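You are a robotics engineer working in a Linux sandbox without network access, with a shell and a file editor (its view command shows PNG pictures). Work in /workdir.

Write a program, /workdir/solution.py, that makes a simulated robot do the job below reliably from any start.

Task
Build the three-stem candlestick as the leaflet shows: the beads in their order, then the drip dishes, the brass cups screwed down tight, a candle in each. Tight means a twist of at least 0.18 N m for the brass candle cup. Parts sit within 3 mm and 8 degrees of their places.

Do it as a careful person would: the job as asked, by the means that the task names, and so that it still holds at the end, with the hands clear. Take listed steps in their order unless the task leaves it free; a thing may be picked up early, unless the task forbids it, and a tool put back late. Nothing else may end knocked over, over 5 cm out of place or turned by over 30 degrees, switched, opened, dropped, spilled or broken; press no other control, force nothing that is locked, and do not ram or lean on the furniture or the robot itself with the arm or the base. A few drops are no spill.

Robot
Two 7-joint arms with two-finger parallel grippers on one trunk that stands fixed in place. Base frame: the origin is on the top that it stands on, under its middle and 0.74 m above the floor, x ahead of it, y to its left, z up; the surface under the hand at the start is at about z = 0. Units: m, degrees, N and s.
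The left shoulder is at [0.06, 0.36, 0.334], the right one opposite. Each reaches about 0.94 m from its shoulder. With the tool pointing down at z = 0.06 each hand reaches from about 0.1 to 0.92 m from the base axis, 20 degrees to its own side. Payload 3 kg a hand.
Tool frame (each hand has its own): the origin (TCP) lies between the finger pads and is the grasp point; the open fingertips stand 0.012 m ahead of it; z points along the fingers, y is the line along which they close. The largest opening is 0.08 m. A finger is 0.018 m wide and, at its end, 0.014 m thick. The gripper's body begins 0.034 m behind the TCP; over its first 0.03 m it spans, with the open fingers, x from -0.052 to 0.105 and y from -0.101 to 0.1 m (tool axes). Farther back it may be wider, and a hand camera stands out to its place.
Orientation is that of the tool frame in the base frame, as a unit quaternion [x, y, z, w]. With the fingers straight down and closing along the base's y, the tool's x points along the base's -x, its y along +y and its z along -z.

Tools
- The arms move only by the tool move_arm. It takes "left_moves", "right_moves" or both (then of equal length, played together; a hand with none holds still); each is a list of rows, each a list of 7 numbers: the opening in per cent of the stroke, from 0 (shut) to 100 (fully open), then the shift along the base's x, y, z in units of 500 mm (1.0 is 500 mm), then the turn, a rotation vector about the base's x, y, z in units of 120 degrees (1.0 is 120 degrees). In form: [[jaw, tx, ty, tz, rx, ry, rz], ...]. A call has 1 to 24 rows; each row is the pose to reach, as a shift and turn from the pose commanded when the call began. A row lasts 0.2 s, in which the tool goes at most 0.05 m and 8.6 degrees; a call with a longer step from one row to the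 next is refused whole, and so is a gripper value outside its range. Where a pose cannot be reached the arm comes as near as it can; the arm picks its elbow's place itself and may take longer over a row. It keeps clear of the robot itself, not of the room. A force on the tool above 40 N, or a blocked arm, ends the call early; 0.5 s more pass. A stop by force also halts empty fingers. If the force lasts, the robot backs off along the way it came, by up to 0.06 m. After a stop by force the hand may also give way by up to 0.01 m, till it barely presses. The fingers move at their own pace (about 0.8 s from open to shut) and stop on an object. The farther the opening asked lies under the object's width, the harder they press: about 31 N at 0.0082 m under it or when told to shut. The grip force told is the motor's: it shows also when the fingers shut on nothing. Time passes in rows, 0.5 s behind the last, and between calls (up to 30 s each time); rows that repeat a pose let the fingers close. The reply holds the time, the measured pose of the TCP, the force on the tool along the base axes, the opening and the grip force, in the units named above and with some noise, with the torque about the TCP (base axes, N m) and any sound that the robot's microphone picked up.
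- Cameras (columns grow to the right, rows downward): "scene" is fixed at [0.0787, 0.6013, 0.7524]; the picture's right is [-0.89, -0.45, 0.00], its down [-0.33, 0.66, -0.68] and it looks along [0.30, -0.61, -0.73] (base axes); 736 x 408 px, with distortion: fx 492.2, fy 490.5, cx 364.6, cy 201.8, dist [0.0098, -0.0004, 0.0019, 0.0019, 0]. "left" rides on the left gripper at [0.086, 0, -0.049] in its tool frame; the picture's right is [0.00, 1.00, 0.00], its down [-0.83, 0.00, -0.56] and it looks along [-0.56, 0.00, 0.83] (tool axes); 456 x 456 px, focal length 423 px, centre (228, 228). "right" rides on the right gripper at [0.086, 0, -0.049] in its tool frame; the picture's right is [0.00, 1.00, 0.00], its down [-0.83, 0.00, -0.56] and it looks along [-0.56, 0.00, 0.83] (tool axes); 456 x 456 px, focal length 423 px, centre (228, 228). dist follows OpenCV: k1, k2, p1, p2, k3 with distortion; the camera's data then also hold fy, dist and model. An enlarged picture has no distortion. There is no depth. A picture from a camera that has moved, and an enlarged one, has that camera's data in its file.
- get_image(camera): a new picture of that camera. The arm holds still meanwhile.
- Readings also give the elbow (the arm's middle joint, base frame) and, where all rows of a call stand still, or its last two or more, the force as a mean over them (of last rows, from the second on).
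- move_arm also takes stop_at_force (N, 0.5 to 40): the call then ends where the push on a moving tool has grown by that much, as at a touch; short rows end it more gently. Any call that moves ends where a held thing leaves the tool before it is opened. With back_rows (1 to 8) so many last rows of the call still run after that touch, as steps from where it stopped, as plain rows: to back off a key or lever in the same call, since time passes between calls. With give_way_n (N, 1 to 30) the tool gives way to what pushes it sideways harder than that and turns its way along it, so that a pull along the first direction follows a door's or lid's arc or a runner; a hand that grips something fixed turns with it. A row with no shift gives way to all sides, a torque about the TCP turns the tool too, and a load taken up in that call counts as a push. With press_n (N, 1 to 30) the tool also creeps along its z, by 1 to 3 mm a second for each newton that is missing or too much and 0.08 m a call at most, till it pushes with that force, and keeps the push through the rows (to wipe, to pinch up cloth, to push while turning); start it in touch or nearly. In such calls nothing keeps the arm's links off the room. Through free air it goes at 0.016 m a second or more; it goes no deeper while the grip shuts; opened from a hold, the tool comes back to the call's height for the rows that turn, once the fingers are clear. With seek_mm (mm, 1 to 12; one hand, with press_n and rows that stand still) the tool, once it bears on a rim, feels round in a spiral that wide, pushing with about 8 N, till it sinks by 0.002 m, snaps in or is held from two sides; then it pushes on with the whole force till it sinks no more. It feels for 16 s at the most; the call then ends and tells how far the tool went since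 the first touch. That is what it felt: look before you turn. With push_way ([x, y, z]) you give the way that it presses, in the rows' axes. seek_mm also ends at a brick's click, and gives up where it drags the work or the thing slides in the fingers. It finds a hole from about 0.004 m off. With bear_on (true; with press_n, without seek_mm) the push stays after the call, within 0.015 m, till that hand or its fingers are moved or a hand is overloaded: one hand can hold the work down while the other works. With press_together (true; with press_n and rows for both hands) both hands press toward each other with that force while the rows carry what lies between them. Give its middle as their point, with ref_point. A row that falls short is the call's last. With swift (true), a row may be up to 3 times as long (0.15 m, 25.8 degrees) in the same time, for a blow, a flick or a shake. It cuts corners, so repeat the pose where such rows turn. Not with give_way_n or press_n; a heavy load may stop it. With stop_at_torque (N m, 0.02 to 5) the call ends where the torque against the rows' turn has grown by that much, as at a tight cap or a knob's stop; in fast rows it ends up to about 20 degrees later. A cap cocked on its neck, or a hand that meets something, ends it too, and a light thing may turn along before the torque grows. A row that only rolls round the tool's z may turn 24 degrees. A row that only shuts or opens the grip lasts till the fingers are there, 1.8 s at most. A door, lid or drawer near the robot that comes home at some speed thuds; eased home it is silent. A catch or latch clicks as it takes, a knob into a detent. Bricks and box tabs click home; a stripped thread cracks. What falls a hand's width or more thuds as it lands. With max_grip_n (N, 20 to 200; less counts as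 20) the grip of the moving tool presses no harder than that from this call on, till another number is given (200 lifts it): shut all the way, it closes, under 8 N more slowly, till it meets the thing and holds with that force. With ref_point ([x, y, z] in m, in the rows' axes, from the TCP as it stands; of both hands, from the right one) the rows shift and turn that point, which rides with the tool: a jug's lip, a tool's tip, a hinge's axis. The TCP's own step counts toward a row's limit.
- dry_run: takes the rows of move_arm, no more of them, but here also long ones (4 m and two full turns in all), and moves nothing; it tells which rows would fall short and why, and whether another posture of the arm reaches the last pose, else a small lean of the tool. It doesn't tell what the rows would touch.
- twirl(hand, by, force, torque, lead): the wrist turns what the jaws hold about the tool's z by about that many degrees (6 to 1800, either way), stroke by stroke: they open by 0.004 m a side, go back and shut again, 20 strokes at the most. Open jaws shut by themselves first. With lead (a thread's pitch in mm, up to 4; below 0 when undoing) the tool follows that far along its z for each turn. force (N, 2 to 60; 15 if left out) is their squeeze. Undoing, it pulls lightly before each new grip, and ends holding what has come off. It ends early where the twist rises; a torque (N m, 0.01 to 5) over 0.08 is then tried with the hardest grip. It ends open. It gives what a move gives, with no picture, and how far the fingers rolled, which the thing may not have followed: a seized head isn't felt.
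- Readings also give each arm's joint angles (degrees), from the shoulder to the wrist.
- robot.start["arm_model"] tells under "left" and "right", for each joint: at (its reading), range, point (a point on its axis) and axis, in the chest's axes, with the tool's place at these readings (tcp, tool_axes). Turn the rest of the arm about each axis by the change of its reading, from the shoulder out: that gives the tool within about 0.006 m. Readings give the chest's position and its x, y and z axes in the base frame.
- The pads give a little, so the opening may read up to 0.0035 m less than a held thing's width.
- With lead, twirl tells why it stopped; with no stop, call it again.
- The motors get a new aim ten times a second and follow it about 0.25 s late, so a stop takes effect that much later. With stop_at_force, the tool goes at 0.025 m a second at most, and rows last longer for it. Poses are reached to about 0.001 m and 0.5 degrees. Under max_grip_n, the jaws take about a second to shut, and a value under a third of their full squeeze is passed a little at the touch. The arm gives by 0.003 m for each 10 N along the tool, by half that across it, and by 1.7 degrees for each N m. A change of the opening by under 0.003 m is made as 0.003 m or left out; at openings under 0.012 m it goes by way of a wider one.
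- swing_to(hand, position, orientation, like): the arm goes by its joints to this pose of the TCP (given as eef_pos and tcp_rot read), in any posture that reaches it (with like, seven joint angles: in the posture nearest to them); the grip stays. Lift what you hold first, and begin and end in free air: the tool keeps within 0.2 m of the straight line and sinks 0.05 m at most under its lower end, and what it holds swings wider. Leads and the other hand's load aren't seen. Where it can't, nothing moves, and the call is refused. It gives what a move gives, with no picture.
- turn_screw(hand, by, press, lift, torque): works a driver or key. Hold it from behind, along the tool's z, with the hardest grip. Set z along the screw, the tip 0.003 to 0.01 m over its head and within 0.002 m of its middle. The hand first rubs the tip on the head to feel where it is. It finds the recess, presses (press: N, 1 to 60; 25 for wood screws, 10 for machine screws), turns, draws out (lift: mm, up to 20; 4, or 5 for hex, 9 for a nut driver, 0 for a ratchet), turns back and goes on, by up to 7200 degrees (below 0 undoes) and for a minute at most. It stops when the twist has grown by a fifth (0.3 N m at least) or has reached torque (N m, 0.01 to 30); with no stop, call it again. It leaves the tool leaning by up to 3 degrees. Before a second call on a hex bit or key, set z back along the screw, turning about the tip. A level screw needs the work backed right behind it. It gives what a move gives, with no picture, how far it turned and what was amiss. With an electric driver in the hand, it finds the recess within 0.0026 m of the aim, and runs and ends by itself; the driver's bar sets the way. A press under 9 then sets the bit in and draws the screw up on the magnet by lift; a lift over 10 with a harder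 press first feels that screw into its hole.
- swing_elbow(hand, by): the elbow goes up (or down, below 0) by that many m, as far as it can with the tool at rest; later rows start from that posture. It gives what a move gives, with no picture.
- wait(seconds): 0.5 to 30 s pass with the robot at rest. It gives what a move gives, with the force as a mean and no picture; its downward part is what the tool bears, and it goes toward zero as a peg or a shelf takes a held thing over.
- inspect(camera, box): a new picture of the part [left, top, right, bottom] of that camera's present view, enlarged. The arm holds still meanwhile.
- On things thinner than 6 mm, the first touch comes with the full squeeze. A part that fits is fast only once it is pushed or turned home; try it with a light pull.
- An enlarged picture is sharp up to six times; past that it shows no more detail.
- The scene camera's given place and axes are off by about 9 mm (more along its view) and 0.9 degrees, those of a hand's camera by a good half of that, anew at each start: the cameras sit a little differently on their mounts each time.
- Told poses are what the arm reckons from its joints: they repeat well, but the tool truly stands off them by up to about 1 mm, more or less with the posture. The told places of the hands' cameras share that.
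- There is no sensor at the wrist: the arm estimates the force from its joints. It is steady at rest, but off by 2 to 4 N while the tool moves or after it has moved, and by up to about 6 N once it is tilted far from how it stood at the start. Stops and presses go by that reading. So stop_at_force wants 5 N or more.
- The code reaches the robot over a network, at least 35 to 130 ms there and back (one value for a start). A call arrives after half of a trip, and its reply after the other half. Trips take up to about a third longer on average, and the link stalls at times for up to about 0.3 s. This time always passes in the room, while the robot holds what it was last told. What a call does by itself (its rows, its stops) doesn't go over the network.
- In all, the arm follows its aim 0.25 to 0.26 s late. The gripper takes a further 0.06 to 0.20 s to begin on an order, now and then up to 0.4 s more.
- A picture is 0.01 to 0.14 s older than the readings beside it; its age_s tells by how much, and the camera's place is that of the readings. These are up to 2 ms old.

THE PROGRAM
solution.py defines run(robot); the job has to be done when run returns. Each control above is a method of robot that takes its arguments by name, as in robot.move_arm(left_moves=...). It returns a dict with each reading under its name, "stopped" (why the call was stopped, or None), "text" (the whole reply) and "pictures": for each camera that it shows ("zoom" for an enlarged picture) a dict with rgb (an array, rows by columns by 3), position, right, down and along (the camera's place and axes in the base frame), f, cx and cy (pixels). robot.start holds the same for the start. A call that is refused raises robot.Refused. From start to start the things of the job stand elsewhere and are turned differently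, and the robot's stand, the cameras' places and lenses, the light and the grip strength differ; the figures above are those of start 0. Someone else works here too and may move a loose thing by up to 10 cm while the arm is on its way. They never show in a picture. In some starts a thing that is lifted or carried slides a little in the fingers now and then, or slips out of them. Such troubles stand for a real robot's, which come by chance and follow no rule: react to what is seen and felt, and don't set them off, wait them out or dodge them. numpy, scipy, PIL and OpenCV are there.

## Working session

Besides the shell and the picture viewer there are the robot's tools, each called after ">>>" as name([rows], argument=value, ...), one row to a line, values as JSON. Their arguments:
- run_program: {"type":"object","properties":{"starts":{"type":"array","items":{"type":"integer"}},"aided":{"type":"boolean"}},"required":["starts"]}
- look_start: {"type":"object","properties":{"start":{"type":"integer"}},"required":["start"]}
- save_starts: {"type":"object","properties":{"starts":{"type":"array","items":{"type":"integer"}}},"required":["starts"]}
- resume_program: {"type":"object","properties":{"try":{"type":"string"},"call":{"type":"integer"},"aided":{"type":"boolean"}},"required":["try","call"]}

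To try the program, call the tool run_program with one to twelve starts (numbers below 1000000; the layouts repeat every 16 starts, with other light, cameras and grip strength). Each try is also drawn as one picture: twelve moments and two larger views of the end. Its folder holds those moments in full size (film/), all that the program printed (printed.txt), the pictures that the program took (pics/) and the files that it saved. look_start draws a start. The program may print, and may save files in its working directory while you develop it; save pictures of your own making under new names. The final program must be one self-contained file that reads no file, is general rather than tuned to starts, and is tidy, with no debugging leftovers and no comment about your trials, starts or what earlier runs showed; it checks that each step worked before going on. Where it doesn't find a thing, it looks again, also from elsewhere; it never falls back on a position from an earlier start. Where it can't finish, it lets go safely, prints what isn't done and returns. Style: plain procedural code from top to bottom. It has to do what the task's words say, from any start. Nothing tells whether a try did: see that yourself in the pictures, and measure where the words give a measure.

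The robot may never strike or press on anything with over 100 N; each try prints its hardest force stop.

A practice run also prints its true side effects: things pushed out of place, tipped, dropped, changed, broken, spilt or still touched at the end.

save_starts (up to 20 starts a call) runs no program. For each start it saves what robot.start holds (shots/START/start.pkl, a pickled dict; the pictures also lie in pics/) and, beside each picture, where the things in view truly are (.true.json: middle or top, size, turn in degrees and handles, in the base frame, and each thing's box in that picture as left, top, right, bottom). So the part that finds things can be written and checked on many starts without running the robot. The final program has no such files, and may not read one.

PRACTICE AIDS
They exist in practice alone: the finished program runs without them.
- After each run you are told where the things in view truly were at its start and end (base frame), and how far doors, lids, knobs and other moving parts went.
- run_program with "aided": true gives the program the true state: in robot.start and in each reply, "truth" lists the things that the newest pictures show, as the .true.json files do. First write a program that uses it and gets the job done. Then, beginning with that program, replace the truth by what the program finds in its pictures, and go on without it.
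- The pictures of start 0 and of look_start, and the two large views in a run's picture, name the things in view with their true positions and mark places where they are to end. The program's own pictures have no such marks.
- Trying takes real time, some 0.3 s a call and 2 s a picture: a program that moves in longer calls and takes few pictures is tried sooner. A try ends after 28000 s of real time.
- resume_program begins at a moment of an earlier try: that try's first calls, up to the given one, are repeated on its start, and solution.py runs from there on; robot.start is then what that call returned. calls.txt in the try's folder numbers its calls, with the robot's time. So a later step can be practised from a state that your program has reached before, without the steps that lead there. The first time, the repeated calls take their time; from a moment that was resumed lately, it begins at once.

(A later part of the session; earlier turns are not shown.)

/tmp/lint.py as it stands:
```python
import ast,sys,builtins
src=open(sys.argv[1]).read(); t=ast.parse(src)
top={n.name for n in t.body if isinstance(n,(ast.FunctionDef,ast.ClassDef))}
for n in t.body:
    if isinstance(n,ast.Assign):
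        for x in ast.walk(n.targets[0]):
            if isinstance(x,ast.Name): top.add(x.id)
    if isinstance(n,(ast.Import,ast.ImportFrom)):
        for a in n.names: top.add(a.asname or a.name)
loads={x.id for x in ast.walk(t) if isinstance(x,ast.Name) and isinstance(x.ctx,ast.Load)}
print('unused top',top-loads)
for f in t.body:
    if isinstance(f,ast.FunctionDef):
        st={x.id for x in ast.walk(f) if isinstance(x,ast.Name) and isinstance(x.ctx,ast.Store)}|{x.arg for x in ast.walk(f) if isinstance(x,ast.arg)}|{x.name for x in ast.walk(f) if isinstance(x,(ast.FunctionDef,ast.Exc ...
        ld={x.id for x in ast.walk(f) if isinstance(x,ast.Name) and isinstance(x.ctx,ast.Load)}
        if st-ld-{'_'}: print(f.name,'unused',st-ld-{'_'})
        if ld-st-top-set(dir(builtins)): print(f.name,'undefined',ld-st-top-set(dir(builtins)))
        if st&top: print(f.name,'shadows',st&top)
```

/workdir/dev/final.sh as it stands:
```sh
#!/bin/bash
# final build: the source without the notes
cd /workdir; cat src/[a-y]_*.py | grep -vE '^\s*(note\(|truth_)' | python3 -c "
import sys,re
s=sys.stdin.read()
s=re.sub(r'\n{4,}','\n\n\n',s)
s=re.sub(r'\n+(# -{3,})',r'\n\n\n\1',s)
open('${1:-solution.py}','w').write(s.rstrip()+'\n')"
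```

```bash
cd /workdir; dev/final.sh; python3 /tmp/lint.py solution.py; awk 'length>120' solution.py; wc -l solution.py; a=$(grep -n "^# -.* geometry\|^# -" solution.py | head -20); echo "$a"; sed -n 97,440p solution.py
```

```text
unused top {'run'}
2016 solution.py
101:# ------------------------------------------------------------------ geometry
160:# ---------------------------------------------------------------- kinematics
246:# ---------------------------------------------------------------- collisions
390:# ----------------------------------------------------------------- the stand
434:# -------------------------------------------------------------------- motion
638:# ------------------------------------------------------------------ pictures
745:# ------------------------------------------------------------ fitting shapes
870:# ------------------------------------------- finding the stand and the room
1034:# --------------------------------------------------------- finding the parts
1270:# ------------------------------------------------------------------ planning
1553:# ------------------------------------------------------------------ handling
1662:# ----------------------------------------------------------- work on a stem
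1822:# ------------------------------------------------------------------- the job
GRIP_LEEWAY = {"cup": 0.017, "yellow": 0.012}  # how far from their middles these straight parts can be held
RIGHTS_ITSELF = {"dish": 86, "candle": 1}  # from tilts under this, in degrees, a part drops upright


# ------------------------------------------------------------------ geometry

def unit(v):
    v = np.asarray(v, float)
    return v / np.maximum(np.linalg.norm(v, axis=-1, keepdims=True), 1e-12)


def angle_between(a, b):
    return np.degrees(np.arccos(np.clip(np.sum(unit(a) * unit(b), -1), -1, 1)))


def bearing(direction):
    return np.degrees(np.arctan2(direction[1], direction[0]))


def pose(position=(0, 0, 0), rotation=np.eye(3)):
    T = np.eye(4)
    T[:3, :3], T[:3, 3] = rotation, position
    return T


def turn(axis, degrees):
    return Rotation.from_rotvec(unit(axis) * np.radians(degrees)).as_matrix()


def shifted(T, shift):
    T = np.array(T)
    T[..., :3, 3] += shift
    return T


def backed(T, distance):
    """The tool pose drawn back along its own fingers."""
    return shifted(T, -distance * T[..., :3, 2])


def raised(T, distance):
    return shifted(T, distance * UP)


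def apply(T, points):
    return points @ np.swapaxes(T[..., :3, :3], -1, -2) + T[..., None, :3, 3]


def upright_to(axis):
    """The least rotation that takes z to the axis."""
    hinge = np.cross(UP, axis)
    return turn(hinge if np.linalg.norm(hinge) > 1e-9 else (1, 0, 0), angle_between(UP, axis))


def tool_rotation(yaw, lean=0.0):
    """Fingers down, turned by yaw; a positive lean raises the camera's side."""
    return turn(UP, yaw) @ turn((0, 1, 0), lean) @ np.diag([-1.0, 1.0, -1.0])


def lean_of(T):
    return np.degrees(np.arctan2(T[2, 0], -T[2, 2]))


# ---------------------------------------------------------------- kinematics

def read_arm(start, hand):
    model = start["arm_model"][hand]
    chest = pose(start["chest position"], np.array(start["chest axes"]).T)
    tool = pose(model["tcp"], Rotation.from_matrix(np.array(model["tool_axes"]).T).as_matrix())
    return {"at": np.radians(model["at"]), "range": np.radians(model["range"]),
            "point": apply(chest, np.array(model["point"])),
            "axis": unit(np.array(model["axis"]) @ chest[:3, :3].T), "tool": chest @ tool}


def forward(hand, postures):
    """Tool poses, joint points and joint axes for a batch of postures."""
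    arm = world["arms"][hand]
    postures = np.atleast_2d(postures)
    T = np.tile(np.eye(4), (len(postures), 1, 1))
    points, axes = [], []
    for j in range(7):
        points.append(T[:, :3, :3] @ arm["point"][j] + T[:, :3, 3])
        axes.append(T[:, :3, :3] @ arm["axis"][j])
        K = np.cross(np.eye(3), arm["axis"][j])
        by = (postures[:, j] - arm["at"][j])[:, None, None]
        T[:, :3, :3] = T[:, :3, :3] @ (np.eye(3) + np.sin(by) * K + (1 - np.cos(by)) * (K @ K))
        T[:, :3, 3] = points[-1] - T[:, :3, :3] @ arm["point"][j]
    return T @ arm["tool"], np.stack(points, 1), np.stack(axes, 1)


def strain(hand, postures):
    """How awkward the postures are (near a limit, elbow or wrist twisted), with its gradient."""
    low, high = world["arms"][hand]["range"].T
    near_low, near_high = np.exp((low - postures) / 0.12), np.exp((postures - high) / 0.12)
    twist = np.array([0.02, 0.03, 0.15, 0.0, 0.08, 0.0, 0.0])
    cost = (near_low + near_high + twist * postures ** 2).sum(-1)
    return cost, (near_high - near_low) / 0.12 + 2 * twist * postures


def jacobian(T, points, axes):
    """How the tool shifts and turns with each joint; a radian counts as 0.3 m."""
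    return np.concatenate([np.cross(axes, T[:, None, :3, 3] - points), 0.3 * axes], 2)


def clumsiness(hand, postures):
    """A cost for postures in which some small move of the tool takes a large one of the joints."""
    least = np.linalg.svd(jacobian(*forward(hand, postures)), compute_uv=False)[:, -1]
    return 7 * np.clip(1 - least / 0.055, 0, None) ** 2


def inverse(hand, poses, postures, relax=0):
    """Postures for the poses, from the given ones; the first `relax` steps also ease the strain."""
    low, high = world["arms"][hand]["range"].T
    q = np.array(postures, float)
    for step in range(relax + 14):
        T, points, axes = forward(hand, q)
        twist = Rotation.from_matrix(poses[:, :3, :3] @ np.swapaxes(T[:, :3, :3], 1, 2)).as_rotvec()
        error = np.hstack([poses[:, :3, 3] - T[:, :3, 3], 0.3 * twist])
        J = jacobian(T, points, axes)
        ease = np.clip(-0.5 * strain(hand, q)[1], -0.15, 0.15) * (step < relax)
        wanted = error[..., None] - np.swapaxes(J, 1, 2) @ ease[..., None]
        change = ease + (J @ np.linalg.solve(np.swapaxes(J, 1, 2) @ J + 3e-4 * np.eye(6), wanted))[..., 0]
        change /= np.maximum(1, np.abs(change).max(1, keepdims=True) / 0.4)
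        q = np.clip(q + change, low + 0.04, high - 0.04)
        if step >= relax and np.abs(error).max() < 0.1 * MM:
            break
    return q, np.linalg.norm(error, axis=1) < 0.5 * MM


def first_guesses(hand, poses):
    """Several starting postures for each pose: the elbow to either side, the wrist roughly rolled."""
    arm = world["arms"][hand]
    out = poses[:, :3, 3] - 0.2 * poses[:, :3, 2] - arm["point"][0]
    toward = np.radians(bearing(out.T)) * arm["axis"][0, 2]
    far = np.clip((np.hypot(out[:, 0], out[:, 1]) - 0.3) / 0.45, 0, 1)
    guesses = []
    for elbow, wrist in ((0, 0), (0.8, 0), (-0.8, 0), (0, 1.5), (0, -1.5)):
        q = np.zeros((len(poses), 7))
        q[:, 0], q[:, 2], q[:, 4] = toward - elbow, elbow, wrist
        q[:, 1], q[:, 3], q[:, 5] = -0.1 + far, 2.7 - 1.5 * far, 0.8
        T, _, axes = forward(hand, q)
        has, wants = T[:, :3, 1], poses[:, :3, 1]
        twist = np.arctan2(np.sum(np.cross(has, wants) * axes[:, 6], 1), np.sum(has * wants, 1))
        middle = arm["range"][6].mean()
        q[:, 6] = (twist - middle + np.pi) % (2 * np.pi) - np.pi + middle
        guesses.append(q)
    return np.stack(guesses, 1)


# ---------------------------------------------------------------- collisions

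def box(T, half, rounding=0.0):
    return {"pose": T, "half": np.array(half, float) - rounding, "rounding": rounding}


def cylinder(centre, axis, radius, half_length, rounding=0.0):
    return box(pose(centre, upright_to(axis)), (radius, half_length), rounding)


def capsule(a, b, radius):
    a, b = np.asarray(a, float), np.asarray(b, float)
    return cylinder((a + b) / 2, b - a, radius, np.linalg.norm(b - a) / 2 + radius, radius)


def distance_to(shape, points):
    local = np.abs((points - shape["pose"][:3, 3]) @ shape["pose"][:3, :3])
    if len(shape["half"]) == 2:
        local = np.stack([np.hypot(local[..., 0], local[..., 1]), local[..., 2]], -1)
    over = local - shape["half"]
    outside = np.sqrt(np.sum(np.maximum(over, 0) ** 2, -1))
    return outside + np.minimum(over.max(-1), 0) - shape["rounding"]


def clearance(balls, shapes):
    """The least gap, up to FAR_ENOUGH, between each set of balls (x, y, z, radius) and the shapes."""
    centres = balls[..., :3].mean(1)
    spread = (np.linalg.norm(balls[..., :3] - centres[:, None], axis=-1) + balls[..., 3]).max(1)
    gaps = np.full(len(balls), FAR_ENOUGH)
    for shape in shapes:
        near = np.flatnonzero(distance_to(shape, centres) - spread < gaps)
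        if len(near):
            gap = distance_to(shape, balls[near, :, :3]) - balls[near, :, 3]
            gaps[near] = np.minimum(gaps[near], gap.min(1))
    return gaps


def box_skin(low, high, step, margin):
    """Balls all over the faces of a box."""
    ticks = [np.linspace(a, b, int(np.ceil((b - a) / step)) + 1) for a, b in zip(low, high)]
    grid = np.stack(np.meshgrid(*ticks), -1).reshape(-1, 3)
    skin = grid[(np.isclose(grid, low) | np.isclose(grid, high)).any(1)]
    return np.column_stack([skin, np.full(len(skin), margin)])


def gripper_balls(opening):
    """The fingers and the gripper's body, in the tool frame, as separate sets of balls."""
    finger = box_skin((-0.009, 0, -0.034), (0.009, 0.014, 0.012), 0.008, 0.001)
    finger[:, 1] += opening / 2 + np.clip(-finger[:, 2] - 0.004, 0, 0.03) * 0.45 * (finger[:, 1] > 0)
    camera = box_skin((-0.014, -0.015, -0.028), (0.014, 0.015, 0.002), 0.015, 0.004)
    camera[:, :3] = apply(CAMERA_MOUNT @ pose(rotation=turn(UP, 90)), camera[:, :3]) + (0.0, 0, -0.004)
    return [np.vstack([finger, finger * (1, -1, 1, 1)]),
            box_skin((-0.018, -0.1, -0.06), (0.018, 0.1, -0.035), 0.013, 0.005),
            np.vstack([camera, box_skin((-0.052, -0.018, -0.082), (-0.03, 0.018, -0.044), 0.013, 0.004),
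                       [(x, 0, -0.1 + 0.33 * (x - 0.03), 0.012) for x in (0.04, 0.055, 0.07)]]),
            np.array([(0, y, z, 0.032) for y in np.linspace(-0.08, 0.08, 7) for z in (-0.08, -0.115)]
                     + [(0, 0, z, 0.055) for z in (-0.145, -0.18, -0.215, -0.25)])]


def part_balls(name, grip):
    """A held part in the tool frame; grip is its pose there."""
    ring = np.radians(np.arange(0, 360, 30))
    skin = np.array([(r * np.cos(a), r * np.sin(a), z) for r, z in KINDS[name]["outline"] for a in ring])
    return np.column_stack([apply(grip, skin), np.zeros(len(skin))])


def tool_clearance(poses, ball_sets, shapes):
    gaps = np.full(len(poses), FAR_ENOUGH)
    for balls in ball_sets:
        free = np.flatnonzero(gaps > -0.002)
        radii = np.broadcast_to(balls[:, 3:], (len(free), len(balls), 1))
        placed = np.concatenate([apply(poses[free], balls[:, :3]), radii], 2)
        gaps[free] = np.minimum(gaps[free], clearance(placed, shapes))
    return gaps


def link_balls(hand, postures):
    """The arm from above the shoulder to the wrist; the forearm bulges to its inner side."""
    _, point, axis = forward(hand, postures)
    inward = axis[:, 5] * (1 if hand == "right" else -1)
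    along = unit(np.sum((point[:, 4] - point[:, 3]) * axis[:, 4], 1, keepdims=True) * axis[:, 4])
    balls = [(point[:, 1] + t * (point[:, 2] - point[:, 1]), 0.07) for t in (0.7, 0.9)]
    balls += [(point[:, 3] + side * axis[:, 3], 0.07) for side in (-0.05, 0.05)]
    balls += [(point[:, 4] - back * along, 0.07) for back in (0.32, 0.25)]
    balls += [(point[:, 4] - back * along + side * inward, 0.062) for back in (0.17, 0.09, 0.0) for side in (0, 0.075)]
    return np.stack([np.column_stack([c, np.full(len(c), r)]) for c, r in balls], 1)


def robot_shapes(hand, other_parked=False):
    """What the hand has to keep clear of on the robot itself: mast, head, both pedestals, the other arm."""
    shapes = [capsule((0.012, 0, 0.1), (-0.19, 0, 1.0), 0.04), box(pose((-0.03, 0, 0.06)), (0.11, 0.048, 0.065), 0.02),
              box(pose((-0.12, 0, 0.98)), (0.22, 0.15, 0.17))]
    for side in HANDS:
        shoulder = world["arms"][side]["point"][0]
        foot = shoulder * (1, 1, 0)
        shapes += [capsule(foot, shoulder, 0.075), capsule(foot + (-0.09, 0, 0.04), foot + (-0.02, 0, 0.04), 0.08),
                   box(pose(foot + (-0.07, 0, 0)), (0.085, 0.096, 0.025), 0.015)]
    T, point, axis = (v[0] for v in forward(OTHER[hand], np.radians(PARKED) if other_parked else posture(OTHER[hand])))
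    shapes += [capsule(point[1] - 0.06 * axis[1], point[1] + 0.06 * axis[1], 0.08),
               capsule(point[1], point[2], 0.085), capsule(point[3], point[4], 0.11),
               capsule(point[4], T[:3, 3] - 0.07 * T[:3, 2], 0.13)]
    return shapes


def hand_clearance(poses, ball_sets, shapes):
    """As tool_clearance, but also minding the zones about the pedestals from which the robot bars its grippers."""
    shoulders = [arm["point"][0] for arm in world["arms"].values()]
    zones = [capsule(shoulder * (1, 1, 0), shoulder, 0.101) for shoulder in shoulders]
    return np.minimum(tool_clearance(poses, ball_sets, shapes), tool_clearance(poses, ball_sets[:3], zones))


def part_shape(part):
    shape = KINDS[part["kind"]]
    return cylinder(part["centre"], part["axis"], shape["radius"], shape["height"] / 2, shape["rounding"])


def things(without_part=None, without_stem=None):
    """What stands and lies about on the table and the board."""
    parts = [part_shape(part) for part in world["parts"] if part is not without_part]
    return world["room"] + world["rack"] + stand_shapes(without_stem) + parts


def obstacles(hand, without_part=None):
    return robot_shapes(hand) + world["floors"] + things(without_part)


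def postures_for(hand, stages, shapes):
    """For each series of poses, the easiest posture to begin it in, and its strain (infinite where none is clear)."""
    guesses = first_guesses(hand, stages[0])
    first = np.hstack([inverse(hand, np.repeat(stages[0], guesses.shape[1], 0), guesses.reshape(-1, 7), relax)[0]
                       .reshape(guesses.shape) for relax in (26, 2)])
    series, count = first.shape[:2]
    first, cost = first.reshape(-1, 7), np.zeros(series * count)
    for poses in stages:
        alive = np.flatnonzero(np.isfinite(cost))
        if len(alive):
            q, reached = inverse(hand, poses[alive // count], first[alive])
            gaps = clearance(link_balls(hand, q), shapes)
            here = strain(hand, q)[0] + clumsiness(hand, q) + 30 * (FAR_ENOUGH - gaps)
            cost[alive] = np.maximum(cost[alive], np.where(reached & (gaps > 0), here, np.inf))
    best = cost.reshape(-1, count).argmin(1) + count * np.arange(series)
    return first[best], cost[best]


# ----------------------------------------------------------------- the stand

def stack_top(names):
    """The height at which the next part rests on a stack of these."""
    return STAND_HALF[2] + sum(KINDS[name]["height"] - SUNK.get(name, 0) for name in names)


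def on_stem(stem, height):
    return apply(world["stand"], TIPS * (1, 1, 0))[stem] + height * UP


def seat(name, stem):
    """Where the middle of that part is to be on the stem."""
    names = [other for other, its_stem in JOB if its_stem == stem]
    return on_stem(stem, stack_top(names[:names.index(name)]) + KINDS[name]["height"] / 2)


def steps_left():
    return [(name, stem) for name, stem in JOB if name not in world["stacks"][stem]]


def crown(stem):
    """The topmost thing of a stem: its kind, its height, and from where up it shows."""
    stack = world["stacks"][stem]
    if stack and stack[-1] in ("cup", "candle"):
        return stack[-1], seat(stack[-1], stem)[2], None
    return "tip", TIPS[stem, 2], stack_top(stack) - TIPS[stem, 2] + 0.002


def stand_base():
    return box(world["stand"], STAND_HALF)


def stand_shapes(without_stem=None):
    if world["stand"] is None:
        return []
    shapes = [stand_base()]
    for stem, stack in enumerate(world["stacks"]):
        if stem != without_stem:
            shapes.append(capsule(on_stem(stem, 0), on_stem(stem, TIPS[stem, 2] - 0.004), 0.006))
        shapes += [part_shape({"kind": name, "centre": seat(name, stem), "axis": UP}) for name in stack]
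    return shapes


# -------------------------------------------------------------------- motion

def call(control, **arguments):
    """Use a control of the robot and keep its readings."""
    try:
        reply = getattr(world["robot"], control)(**arguments)
    except world["robot"].Refused as reason:
```

```bash
cd /workdir; sed -n 638,1036p solution.py
```

```text
# ------------------------------------------------------------------ pictures

def picture(hand, region=None):
    """A picture of the hand's camera, or a region of it enlarged."""
    reply = call("inspect", camera=hand, box=region) if region else call("get_image", camera=hand)
    data = reply["pictures"]["zoom" if region else hand]
    axes = Rotation.from_matrix(np.column_stack([data["right"], data["down"], data["along"]])).as_matrix()
    tool = tool_pose(hand)
    return {"hand": hand, "rgb": data["rgb"], "told": pose((tool @ CAMERA_MOUNT)[:3, 3], axes), "f": data["f"],
            "middle": np.array([data["cx"], data["cy"]]) - 0.5, "tool": tool, "opening": grip_width(hand)}


def steady_picture(hand):
    call("wait", seconds=0.5)
    return picture(hand)


def camera_pose(view):
    return view["told"] @ world["mount error"][view["hand"]]


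def project(view, points):
    T = camera_pose(view)
    local = (points - T[:3, 3]) @ T[:3, :3]
    return view["middle"] + view["f"] * local[..., :2] / np.maximum(local[..., 2:], 1e-3)


def rays(view, pixels):
    flat = (np.asarray(pixels, float) - view["middle"]) / view["f"]
    return unit(np.concatenate([flat, np.ones_like(flat[..., :1])], -1) @ camera_pose(view)[:3, :3].T)


def at_height(view, pixels, height):
    """Where the pixels' rays meet a level plane."""
    eye, along = camera_pose(view)[:3, 3], rays(view, pixels)
    return eye + along * (height - eye[2]) / np.minimum(along[..., 2:], -1e-3)


def in_sight(view, points):
    """Whether the points lie in the picture and are not behind the fingers."""
    pixels = project(view, points)
    seen = (pixels > 1).all(-1) & (pixels < np.array(view["rgb"].shape[1::-1]) - 2).all(-1)
    eye, local = ((p - view["tool"][:3, 3]) @ view["tool"][:3, :3] for p in (camera_pose(view)[:3, 3], points))
    for x in np.linspace(-0.009, 0.009, 5):
        meets = eye + (local - eye) * (x - eye[0]) / np.minimum(local[..., :1] - eye[0], -1e-3)
        beside = np.abs(meets[..., 1]) - view["opening"] / 2
        seen &= (local[..., 0] > x - 0.004) | (meets[..., 2] > 0.0135) | (beside < -0.001) | (beside > 0.024)
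    return seen


def region_about(view, point, reach):
    """The square of the picture that holds what lies within reach of a point; None if the point is out of view."""
    size, middle = view["rgb"].shape[0], project(view, point)
    if not in_sight(view, point):
        return None
    half = int(np.clip(reach * view["f"] / np.linalg.norm(point - view["told"][:3, 3]), size / 12, size / 2 - 1))
    left, top = (int(v) for v in np.clip(middle - half, 0, size - 2 * half))
    return [left, top, left + 2 * half, top + 2 * half]


def close_up(view, point, reach):
    region = region_about(view, point, reach)
    return region and picture(view["hand"], region)


def crop(view, point, reach):
    region = region_about(view, point, reach)
    if region is None:
        return None
    left, top, right, bottom = region
    return {**view, "rgb": view["rgb"][top:bottom, left:right], "middle": view["middle"] - (left, top)}


def look_at(hand, target, distance, wish):
    """A picture of the target from where `wish`, a cost of the viewing direction, is low; None if there is no way."""
    turns = np.array([tool_rotation(yaw, lean) for yaw in range(0, 360, 20) for lean in (-15, 0, 18, 34, 52)])
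    directions = turns @ CAMERA_MOUNT[:3, 2]
    poses = np.array([pose(target - distance * d - R @ CAMERA_MOUNT[:3, 3], R) for R, d in zip(turns, directions)])
    shapes = obstacles(hand)
    sight = target - np.linspace(0.05, distance, 16)[:, None] * directions[:, None]
    blocked = clearance(np.concatenate([sight, np.full((len(sight), 16, 1), 0.012)], 2), shapes) < 0
    free = np.flatnonzero(hand_clearance(poses, carried_balls(hand), shapes) > 0.012)
    if len(free) == 0:
        return None
    q, cost = postures_for(hand, [poses[free]], shapes)
    cost += (wish(directions) + 2 * blocked)[free] + 0.15 * np.abs(q - posture(hand)).max(1)
    for i in np.argsort(cost)[:4]:
        if np.isfinite(cost[i]) and travel(hand, q[i]):
            return steady_picture(hand)
    return None


def looking(direction):
    """The wish for a view in that direction."""
    return lambda directions: angle_between(directions, direction) / 12


def unlike(views):
    """The wish for a slanting view from another side than those so far."""
    def wish(directions):
        cost = np.abs(angle_between(directions, -UP) - 34) / 25
        for view in views:
            cost += np.clip(58 - angle_between(directions, view["told"][:3, 2]), 0, None) ** 2 / 900
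        return cost
    return wish


# ------------------------------------------------------------ fitting shapes

RIM = 48  # points on an outline


def tints(rgb, blur):
    """Brightness, redness and blueness of each pixel, as logarithms."""
    light = np.log(cv2.GaussianBlur(rgb.astype(np.float32), (0, 0), blur) + 8)
    return light - light[..., 1:2] * np.float32([1, 0, 1])


def likeness(tint, colour):
    """How far, from 0 to 1, each pixel is of that colour."""
    def distance(names):
        return np.min([np.hypot(tint[..., 0] - u, tint[..., 2] - v) for name in names for u, v in COLOURS[name]], 0)
    if colour == "white":
        bright = tint[..., 1] - np.percentile(tint[::4, ::4, 1], 97)
        return np.clip(1.15 + bright / 0.7, 0, 1) * np.clip(2.5 - np.hypot(tint[..., 0], tint[..., 2]) / 0.2, 0, 1)
    return np.clip(0.5 + (distance(set(COLOURS) - {colour}) - distance([colour])) / 0.2, 0, 1)


def across(axes):
    """Two directions square to each axis and to each other."""
    first = unit(np.cross(axes, (0.36, 0.8, 0.48)))
    return first, np.cross(axes, first)


def fan(axes, count):
    angles = np.linspace(0, 2 * np.pi, count, endpoint=False)[:, None]
    first, second = across(axes)
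    return np.cos(angles) * first[:, None] + np.sin(angles) * second[:, None]


def outline_points(shape, centres, axes, eye):
    """Evenly spaced points on the outline that each posed shape has from the eye, and the outward normals."""
    sight, axes = (centres - eye)[:, None], axes[:, None]
    sideways = fan(unit(sight[:, 0]), 36)
    normals = sideways
    for _ in range(2):
        along = np.sum(normals * axes, -1, keepdims=True)
        extent = np.sqrt(1 - np.minimum(along ** 2, 1)) * shape["outline"][:, 0] + along * shape["outline"][:, 1]
        corner, outward = shape["outline"][extent.argmax(-1)], unit(normals - along * axes)
        normals = unit(sideways - sight * extent.max(-1, keepdims=True) / np.sum(sight ** 2, -1, keepdims=True))
    corners = corner[..., :1] * outward + corner[..., 1:] * axes
    sides = np.roll(corners, -1, 1) - corners
    normals = np.cross(sides, sight + corners)
    lengths = np.linalg.norm(normals, axis=-1) + 1e-12
    ends = np.cumsum(lengths, 1)
    marks = ends[:, -1:] * (np.arange(RIM) + 0.5) / RIM
    side = (np.arange(len(ends))[:, None], (ends[:, None] < marks[..., None]).sum(-1))
    share = 1 - (ends[side] - marks) / lengths[side]
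    return centres[:, None] + corners[side] + share[..., None] * sides[side], unit(normals[side])


def edge_points(shape, centres, axes, eye):
    """Points, normals and weights of all edges in sight: first the outline, then the circles."""
    points, normals = ([v] for v in outline_points(shape, centres, axes, eye))
    weights = [np.ones(points[0].shape[:2])]
    spokes = fan(axes, 20)
    for radius, height, end, least in shape["circles"]:
        ring = centres[:, None] + height * axes[:, None] + radius * spokes
        points.append(ring)
        normals.append(unit(np.cross(np.cross(axes[:, None], spokes), ring - eye)))
        head_on = end * np.sum(unit(eye - ring) * axes[:, None], -1)
        weights.append(np.clip((head_on - least) / 0.15, 0, 1))
    return np.hstack(points), np.hstack(normals), np.hstack(weights)


def find_edges(view, layers, points, normals, reach):
    """How far along each normal, within reach, the picture has its edge, and how plain that edge is (0 to 1)."""
    pixels = project(view, points)
    steps = np.linspace(-1.2, 1.2, 13, dtype=np.float32)
    stride = (project(view, points + reach * normals) - pixels).astype(np.float32)
    probes = pixels.astype(np.float32)[..., None, :] + steps[:, None] * stride[..., None, :]
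    seen = cv2.remap(layers, probes.reshape(len(points), -1, 2), None, cv2.INTER_LINEAR,
                     borderMode=cv2.BORDER_REPLICATE).reshape(*probes.shape[:3], 4)
    change = seen[..., :-2, :] - seen[..., 2:, :]
    contrast = np.sqrt(np.sum(change[..., :3] ** 2, -1))
    strength = contrast / (contrast + 0.07)
    strength[:, :RIM] *= 0.35 + 0.65 * np.clip(2 * change[:, :RIM, :, 3], -0.3, 1)
    liked = strength * (1 - 0.3 * steps[1:-1] ** 2)
    best = liked.argmax(-1)[..., None]
    near = contrast ** 2 * (np.abs(np.arange(11) - best) <= 1) + 1e-9
    offsets = reach * (near * steps[1:-1]).sum(-1) / near.sum(-1)
    return offsets, np.take_along_axis(strength, best, -1)[..., 0], in_sight(view, points)


def fit(name, views, centres, axes, give, reaches, shown_from=None, floor=-1.0):
    """Fit the shape to the pictures from each first guess; return the best centre and axis, and their score.

    `give` is how freely (x, y, z in m, axis in radians) a fit may leave its guess; `reaches` are in mm.
    Edges lower on the part than `shown_from` count as hidden, and a fit that sinks under `floor` scores less.
    """
    shape = KINDS[name]
    shown_from = shape["shown from"] if shown_from is None else shown_from
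    centres, axes = (np.array(v, float) for v in np.broadcast_arrays(np.atleast_2d(centres), np.atleast_2d(axes)))
    give = np.array([*give[:3], give[3], give[3], give[3]])
    stiffness, moved = (1.5 * MM / give) ** 2, np.zeros((len(centres), 6))
    for reach in np.array(reaches) * MM:
        stacks = []
        for view in views:
            scale = view["f"] / np.linalg.norm(centres[0] - view["told"][:3, 3])
            tint = tints(view["rgb"], max(0.6, 0.13 * reach * scale))
            stacks.append(np.dstack([tint, likeness(tint, shape["colour"])]).astype(np.float32))
        for _ in range(3):
            normal_matrix, pull, support, counted = np.diag(stiffness), -stiffness * moved, 0, 0
            for view, layers in zip(views, stacks):
                points, normals, weights = edge_points(shape, centres, axes, camera_pose(view)[:3, 3])
                offsets, strength, seen = find_edges(view, layers, points, normals, reach)
                seen &= np.sum((points - centres[:, None]) * axes[:, None], -1) > shown_from
                agreement = strength / (1 + (offsets / max(0.4 * reach, 0.7 * MM)) ** 2) - 0.3
                support, counted = support + (weights * seen * agreement).sum(1), counted + seen[:, :RIM].sum(1)
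                weights = weights * seen * strength ** 2 / (1 + (offsets / (0.5 * reach)) ** 2)
                slopes = np.concatenate([normals, np.cross(points - centres[:, None], normals)], -1)
                normal_matrix = normal_matrix + np.swapaxes(slopes * weights[..., None], 1, 2) @ slopes
                pull = pull + np.sum(slopes * (weights * offsets)[..., None], 1)
            step = np.linalg.solve(normal_matrix + np.diag([0.1] * 3 + [3e-5] * 3), pull[..., None])[..., 0]
            centres, axes, moved = centres + step[:, :3], unit(axes + np.cross(step[:, 3:], axes)), moved + step
        scores = support / np.maximum(counted, 24) - 0.02 * np.sum((moved / give) ** 2, 1)
        scores -= 60 * np.clip(floor - 0.003 + depth_below(name, axes) - centres[:, 2], 0, None)
        keep = np.argsort(-scores)[:max(len(scores) // 3, 16)]
        centres, axes, moved, scores = centres[keep], axes[keep], moved[keep], scores[keep]
    return centres[0], axes[0], scores[0]


# ------------------------------------------- finding the stand and the room

def patches(view, colour, radius):
    """The pixels where a patch of that colour and about that radius stands out, the plainest first."""
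    layer = likeness(tints(view["rgb"], 0.7), colour).astype(np.float32)
    size = radius * view["f"] / np.linalg.norm(at_height(view, view["middle"], 0.05) - view["told"][:3, 3])
    contrast = cv2.GaussianBlur(layer, (0, 0), 0.6 * size) - cv2.GaussianBlur(layer, (0, 0), 1.6 * size)
    peaks = (contrast > 0.12) & (contrast == cv2.dilate(contrast, np.ones((2 * int(size) + 1,) * 2)))
    pixels = np.argwhere(peaks)[np.argsort(-contrast[peaks]), ::-1].astype(float)
    return pixels[in_sight(view, at_height(view, pixels, 0.05))]


def around(point, reach, step):
    ticks = np.arange(-reach, reach + step / 2, step)
    return point + np.array([(x, y, 0) for x in ticks for y in ticks])


def sight_crown(wide, stem, reach):
    """Where, within reach of its expected place, the stem's topmost thing is, and the close-up; None if it isn't."""
    name, height, shown_from = crown(stem)
    view = close_up(wide, on_stem(stem, height), reach + 0.008 + KINDS[name]["radius"] + KINDS[name]["height"] / 4)
    if view is None:
        return None
    guesses = around(on_stem(stem, height), reach, 0.004)
    centre, _, score = fit(name, [view], guesses, UP, (0.02, 0.02, 1e-5, 1e-4), (3, 1.5, 0.8), shown_from)
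    return (centre, view) if score > 0.3 else None


def stand_through(stems, first, last):
    """The stand's pose with these two stems at these two places."""
    along = (last - first) * np.sign(stems[1] - stems[0])
    rotation = turn(UP, np.degrees(np.arctan2(-along[0], along[1])))
    return pose(((first + last) / 2 - rotation @ TIPS[stems].mean(0)) * (1, 1, 0), rotation)


def stand_guesses(view):
    """Poses of the stand for which the picture has a fitting patch at each stem, the likeliest first."""
    places = []
    for stem in range(3):
        name, height, _ = crown(stem)
        pixels = patches(view, KINDS[name]["colour"], KINDS[name]["radius"])[:60]
        places.append(at_height(view, pixels, height - 0.007 * (name == "tip")))
    span, centre = places[2] - places[0][:, None], (places[2] + places[0][:, None]) / 2
    misfit = np.abs(np.linalg.norm(span[..., :2], axis=-1) - np.ptp(TIPS[:, 1])) + (span[..., 1] <= 0)
    misfit += np.linalg.norm((centre[:, :, None] - places[1])[..., :2], axis=-1).min(-1, initial=1)
    pairs = np.argwhere(misfit < 0.025)[np.argsort(misfit[misfit < 0.025])]
    return [stand_through([0, 2], places[0][first], places[2][last]) for first, last in pairs[:5]]


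def see_stand(wide, stems):
    """Take the stand's pose from this view; tell whether all of these stems were made out."""
    before = world["stand"]
    for guess in ([] if before is None else [before]) + stand_guesses(wide):
        world["stand"] = guess
        first = sight_crown(wide, stems[0], 0.012)
        last = first and sight_crown(wide, stems[1], 0.012)
        if last:
            world["stand"] = stand_through(stems[:2], first[0], last[0])
            if all(sight_crown(wide, stem, 0.008) for stem in stems[2:]):
                return True
    world["stand"] = before
    return False


def locate_stand(hand, stem_in_doubt=None):
    """Look where the stand was or is likely to be, and from elsewhere if that doesn't show it."""
    middle = np.array([0.38, 0, 0.05]) if world["stand"] is None else on_stem(1, 0.1)
    for shift in ((0, 0), (0, -0.12), (0, 0.12), (-0.12, 0), (0.05, -0.22), (0.05, 0.22)):
        wide = look_at(hand, middle + (*shift, 0), 0.45, looking(-UP))
        if wide and see_stand(wide, [stem for stem in (0, 2, 1) if stem != stem_in_doubt]):
            return
    raise Setback("the stand is not to be seen")


def adjust_camera(hand, sightings):
    """Fit how the camera sits on its hand, and where the stand is, to the tips as seen; return the misses."""
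    stand = world["stand"]

    def misses(x):
        world["mount error"][hand] = pose(x[:3] * MM, Rotation.from_rotvec(x[3:6], degrees=True).as_matrix())
        world["stand"] = stand @ pose((*(x[6:8] * MM), 0), turn(UP, x[8]))
        tips = apply(world["stand"], TIPS)
        off = [(project(view, tips[stem]) - pixel) * np.linalg.norm(tips[stem] - view["told"][:3, 3]) / view["f"]
               for view, stem, pixel in sightings]
        return np.concatenate([np.ravel(off) / (0.4 * MM), x / (4, 4, 4, 0.5, 0.5, 0.5, 50, 50, 20)])

    best = least_squares(misses, np.zeros(9), loss="soft_l1").x
    return np.linalg.norm(misses(best)[:-9].reshape(-1, 2), axis=1) * 0.4 * MM


def calibrate(hand):
    """Look at the stems' tips from several sides until the views agree."""
    views, sightings = [], []
    for distance in (0.3, 0.26, 0.3, 0.26, 0.34, 0.28, 0.32, 0.24):
        wide = look_at(hand, on_stem(1, 0.12), distance, unlike(views))
        if wide is None:
            continue
        views.append(wide)
        for stem in range(3):
            seen = sight_crown(wide, stem, 0.024 if len(views) < 4 else 0.012)
            if seen:
                sightings.append((seen[1], stem, project(seen[1], seen[0])))
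        agreeing = np.sum(adjust_camera(hand, sightings) < 0.8 * MM) if sightings else 0
        if len(views) >= 5 and agreeing >= max(12, 0.8 * len(sightings)):
            return
    raise Setback(f"the {hand} camera could not make out the stems")


def top_map(views, heights):
    """A map of the table's tints, pieced together from the pictures, and the points that they lie at.

    Of the tints at these heights over each point the highest counts, so that a dark slab shows without its sides.
    """
    grid = np.dstack(np.meshgrid(np.arange(0, 0.75, 0.002), np.arange(-0.65, 0.65, 0.002), [0], indexing="ij"))
    total, count = 0, 0
    for view in views:
        tint, seen = tints(view["rgb"], 0.7), in_sight(view, grid)[..., None]
        layers = [cv2.remap(tint, project(view, grid + z * UP).astype(np.float32), None, cv2.INTER_LINEAR)
                  for z in heights]
        total, count = total + seen * np.max(layers, 0), count + seen
    tint = total / np.maximum(count, 1)
    return np.where(count > 0, tint, np.median(tint[count[..., 0] > 0], 0)).astype(np.float32), grid


def find_outline(layer, points, allowed, depth_inside):
    """The pose, at an allowed point, for which the layer is highest just within an outline and lowest just without."""
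    cells = np.dstack(np.meshgrid(*[np.arange(-180, 181) * 0.002] * 2, [0], indexing="ij"))
    best, best_contrast = None, 0.08
    for yaw in range(-15, 16):
        depth = depth_inside(cells @ turn(UP, yaw)) / 0.005
        weights = depth * np.exp(-depth ** 2 / 2)
        weights /= np.where(depth > 0, weights[depth > 0].sum(), -weights[depth < 0].sum())
        contrast = cv2.filter2D(layer, -1, weights.astype(np.float32)) * allowed
        if contrast.max() > best_contrast:
            best_contrast = contrast.max()
            best = pose(points[np.unravel_index(contrast.argmax(), contrast.shape)], turn(UP, yaw))
    if best is None:
        raise Setback("the board or the leaflet is not to be seen")
    return best


def room_about(board, leaflet, leaflet_half_width):
    """The leaning leaflet, the rag beside the board, and bounds that keep the arms off the walls and their fittings."""
    sheet = leaflet @ pose(rotation=turn((0, 1, 0), 30)) @ pose((0.05, 0, 0.155))
    return [box(sheet, (0.05, leaflet_half_width, 0.16)),
            box(board @ pose((0, 0.585, 0)), (0.1, 0.065), 0.04),
            box(board @ pose((0.888, 0, 0)), (0.5, 3, 3)), box(board @ pose((0.77, 0, 1.25)), (0.5, 3, 0.5)),
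            box(board @ pose((0, -1.227, 0)), (3, 0.5, 3)), box(board @ pose((0, -1.19, 1.35)), (3, 0.5, 1))]


def measure_room(views):
    """Find the dark board under the stand and, behind it, the foot of the white leaflet."""
    tint, points = top_map(views, (0, BOARD_HALF[2]))
    under_stand = (np.abs(points - world["stand"][:3, 3]) < np.subtract(BOARD_HALF, STAND_HALF))[..., :2].all(-1)
    board = find_outline(-tint[..., 1], points, under_stand, lambda p: (BOARD_HALF[:2] - np.abs(p[..., :2])).min(-1))
    tint, points = top_map(views, (0.003,))
    paper = np.clip(tint[..., 2] - tint[..., 0], -0.7, 0)
    behind_board = np.linalg.norm(points - apply(board, np.array([(0.2, 0, 0)])), axis=-1) < 0.14
    leaflet = find_outline(paper, points, behind_board, lambda p: np.where(
        p[..., 0] < 0.03, np.minimum(p[..., 0], LEAFLET_HALF_WIDTH - np.abs(p[..., 1])), 1))
    world["floors"][1:] = [box(board, BOARD_HALF)]
    world["room"] = room_about(board, leaflet, LEAFLET_HALF_WIDTH + 0.004)


# --------------------------------------------------------- finding the parts

def floor_at(points):
```

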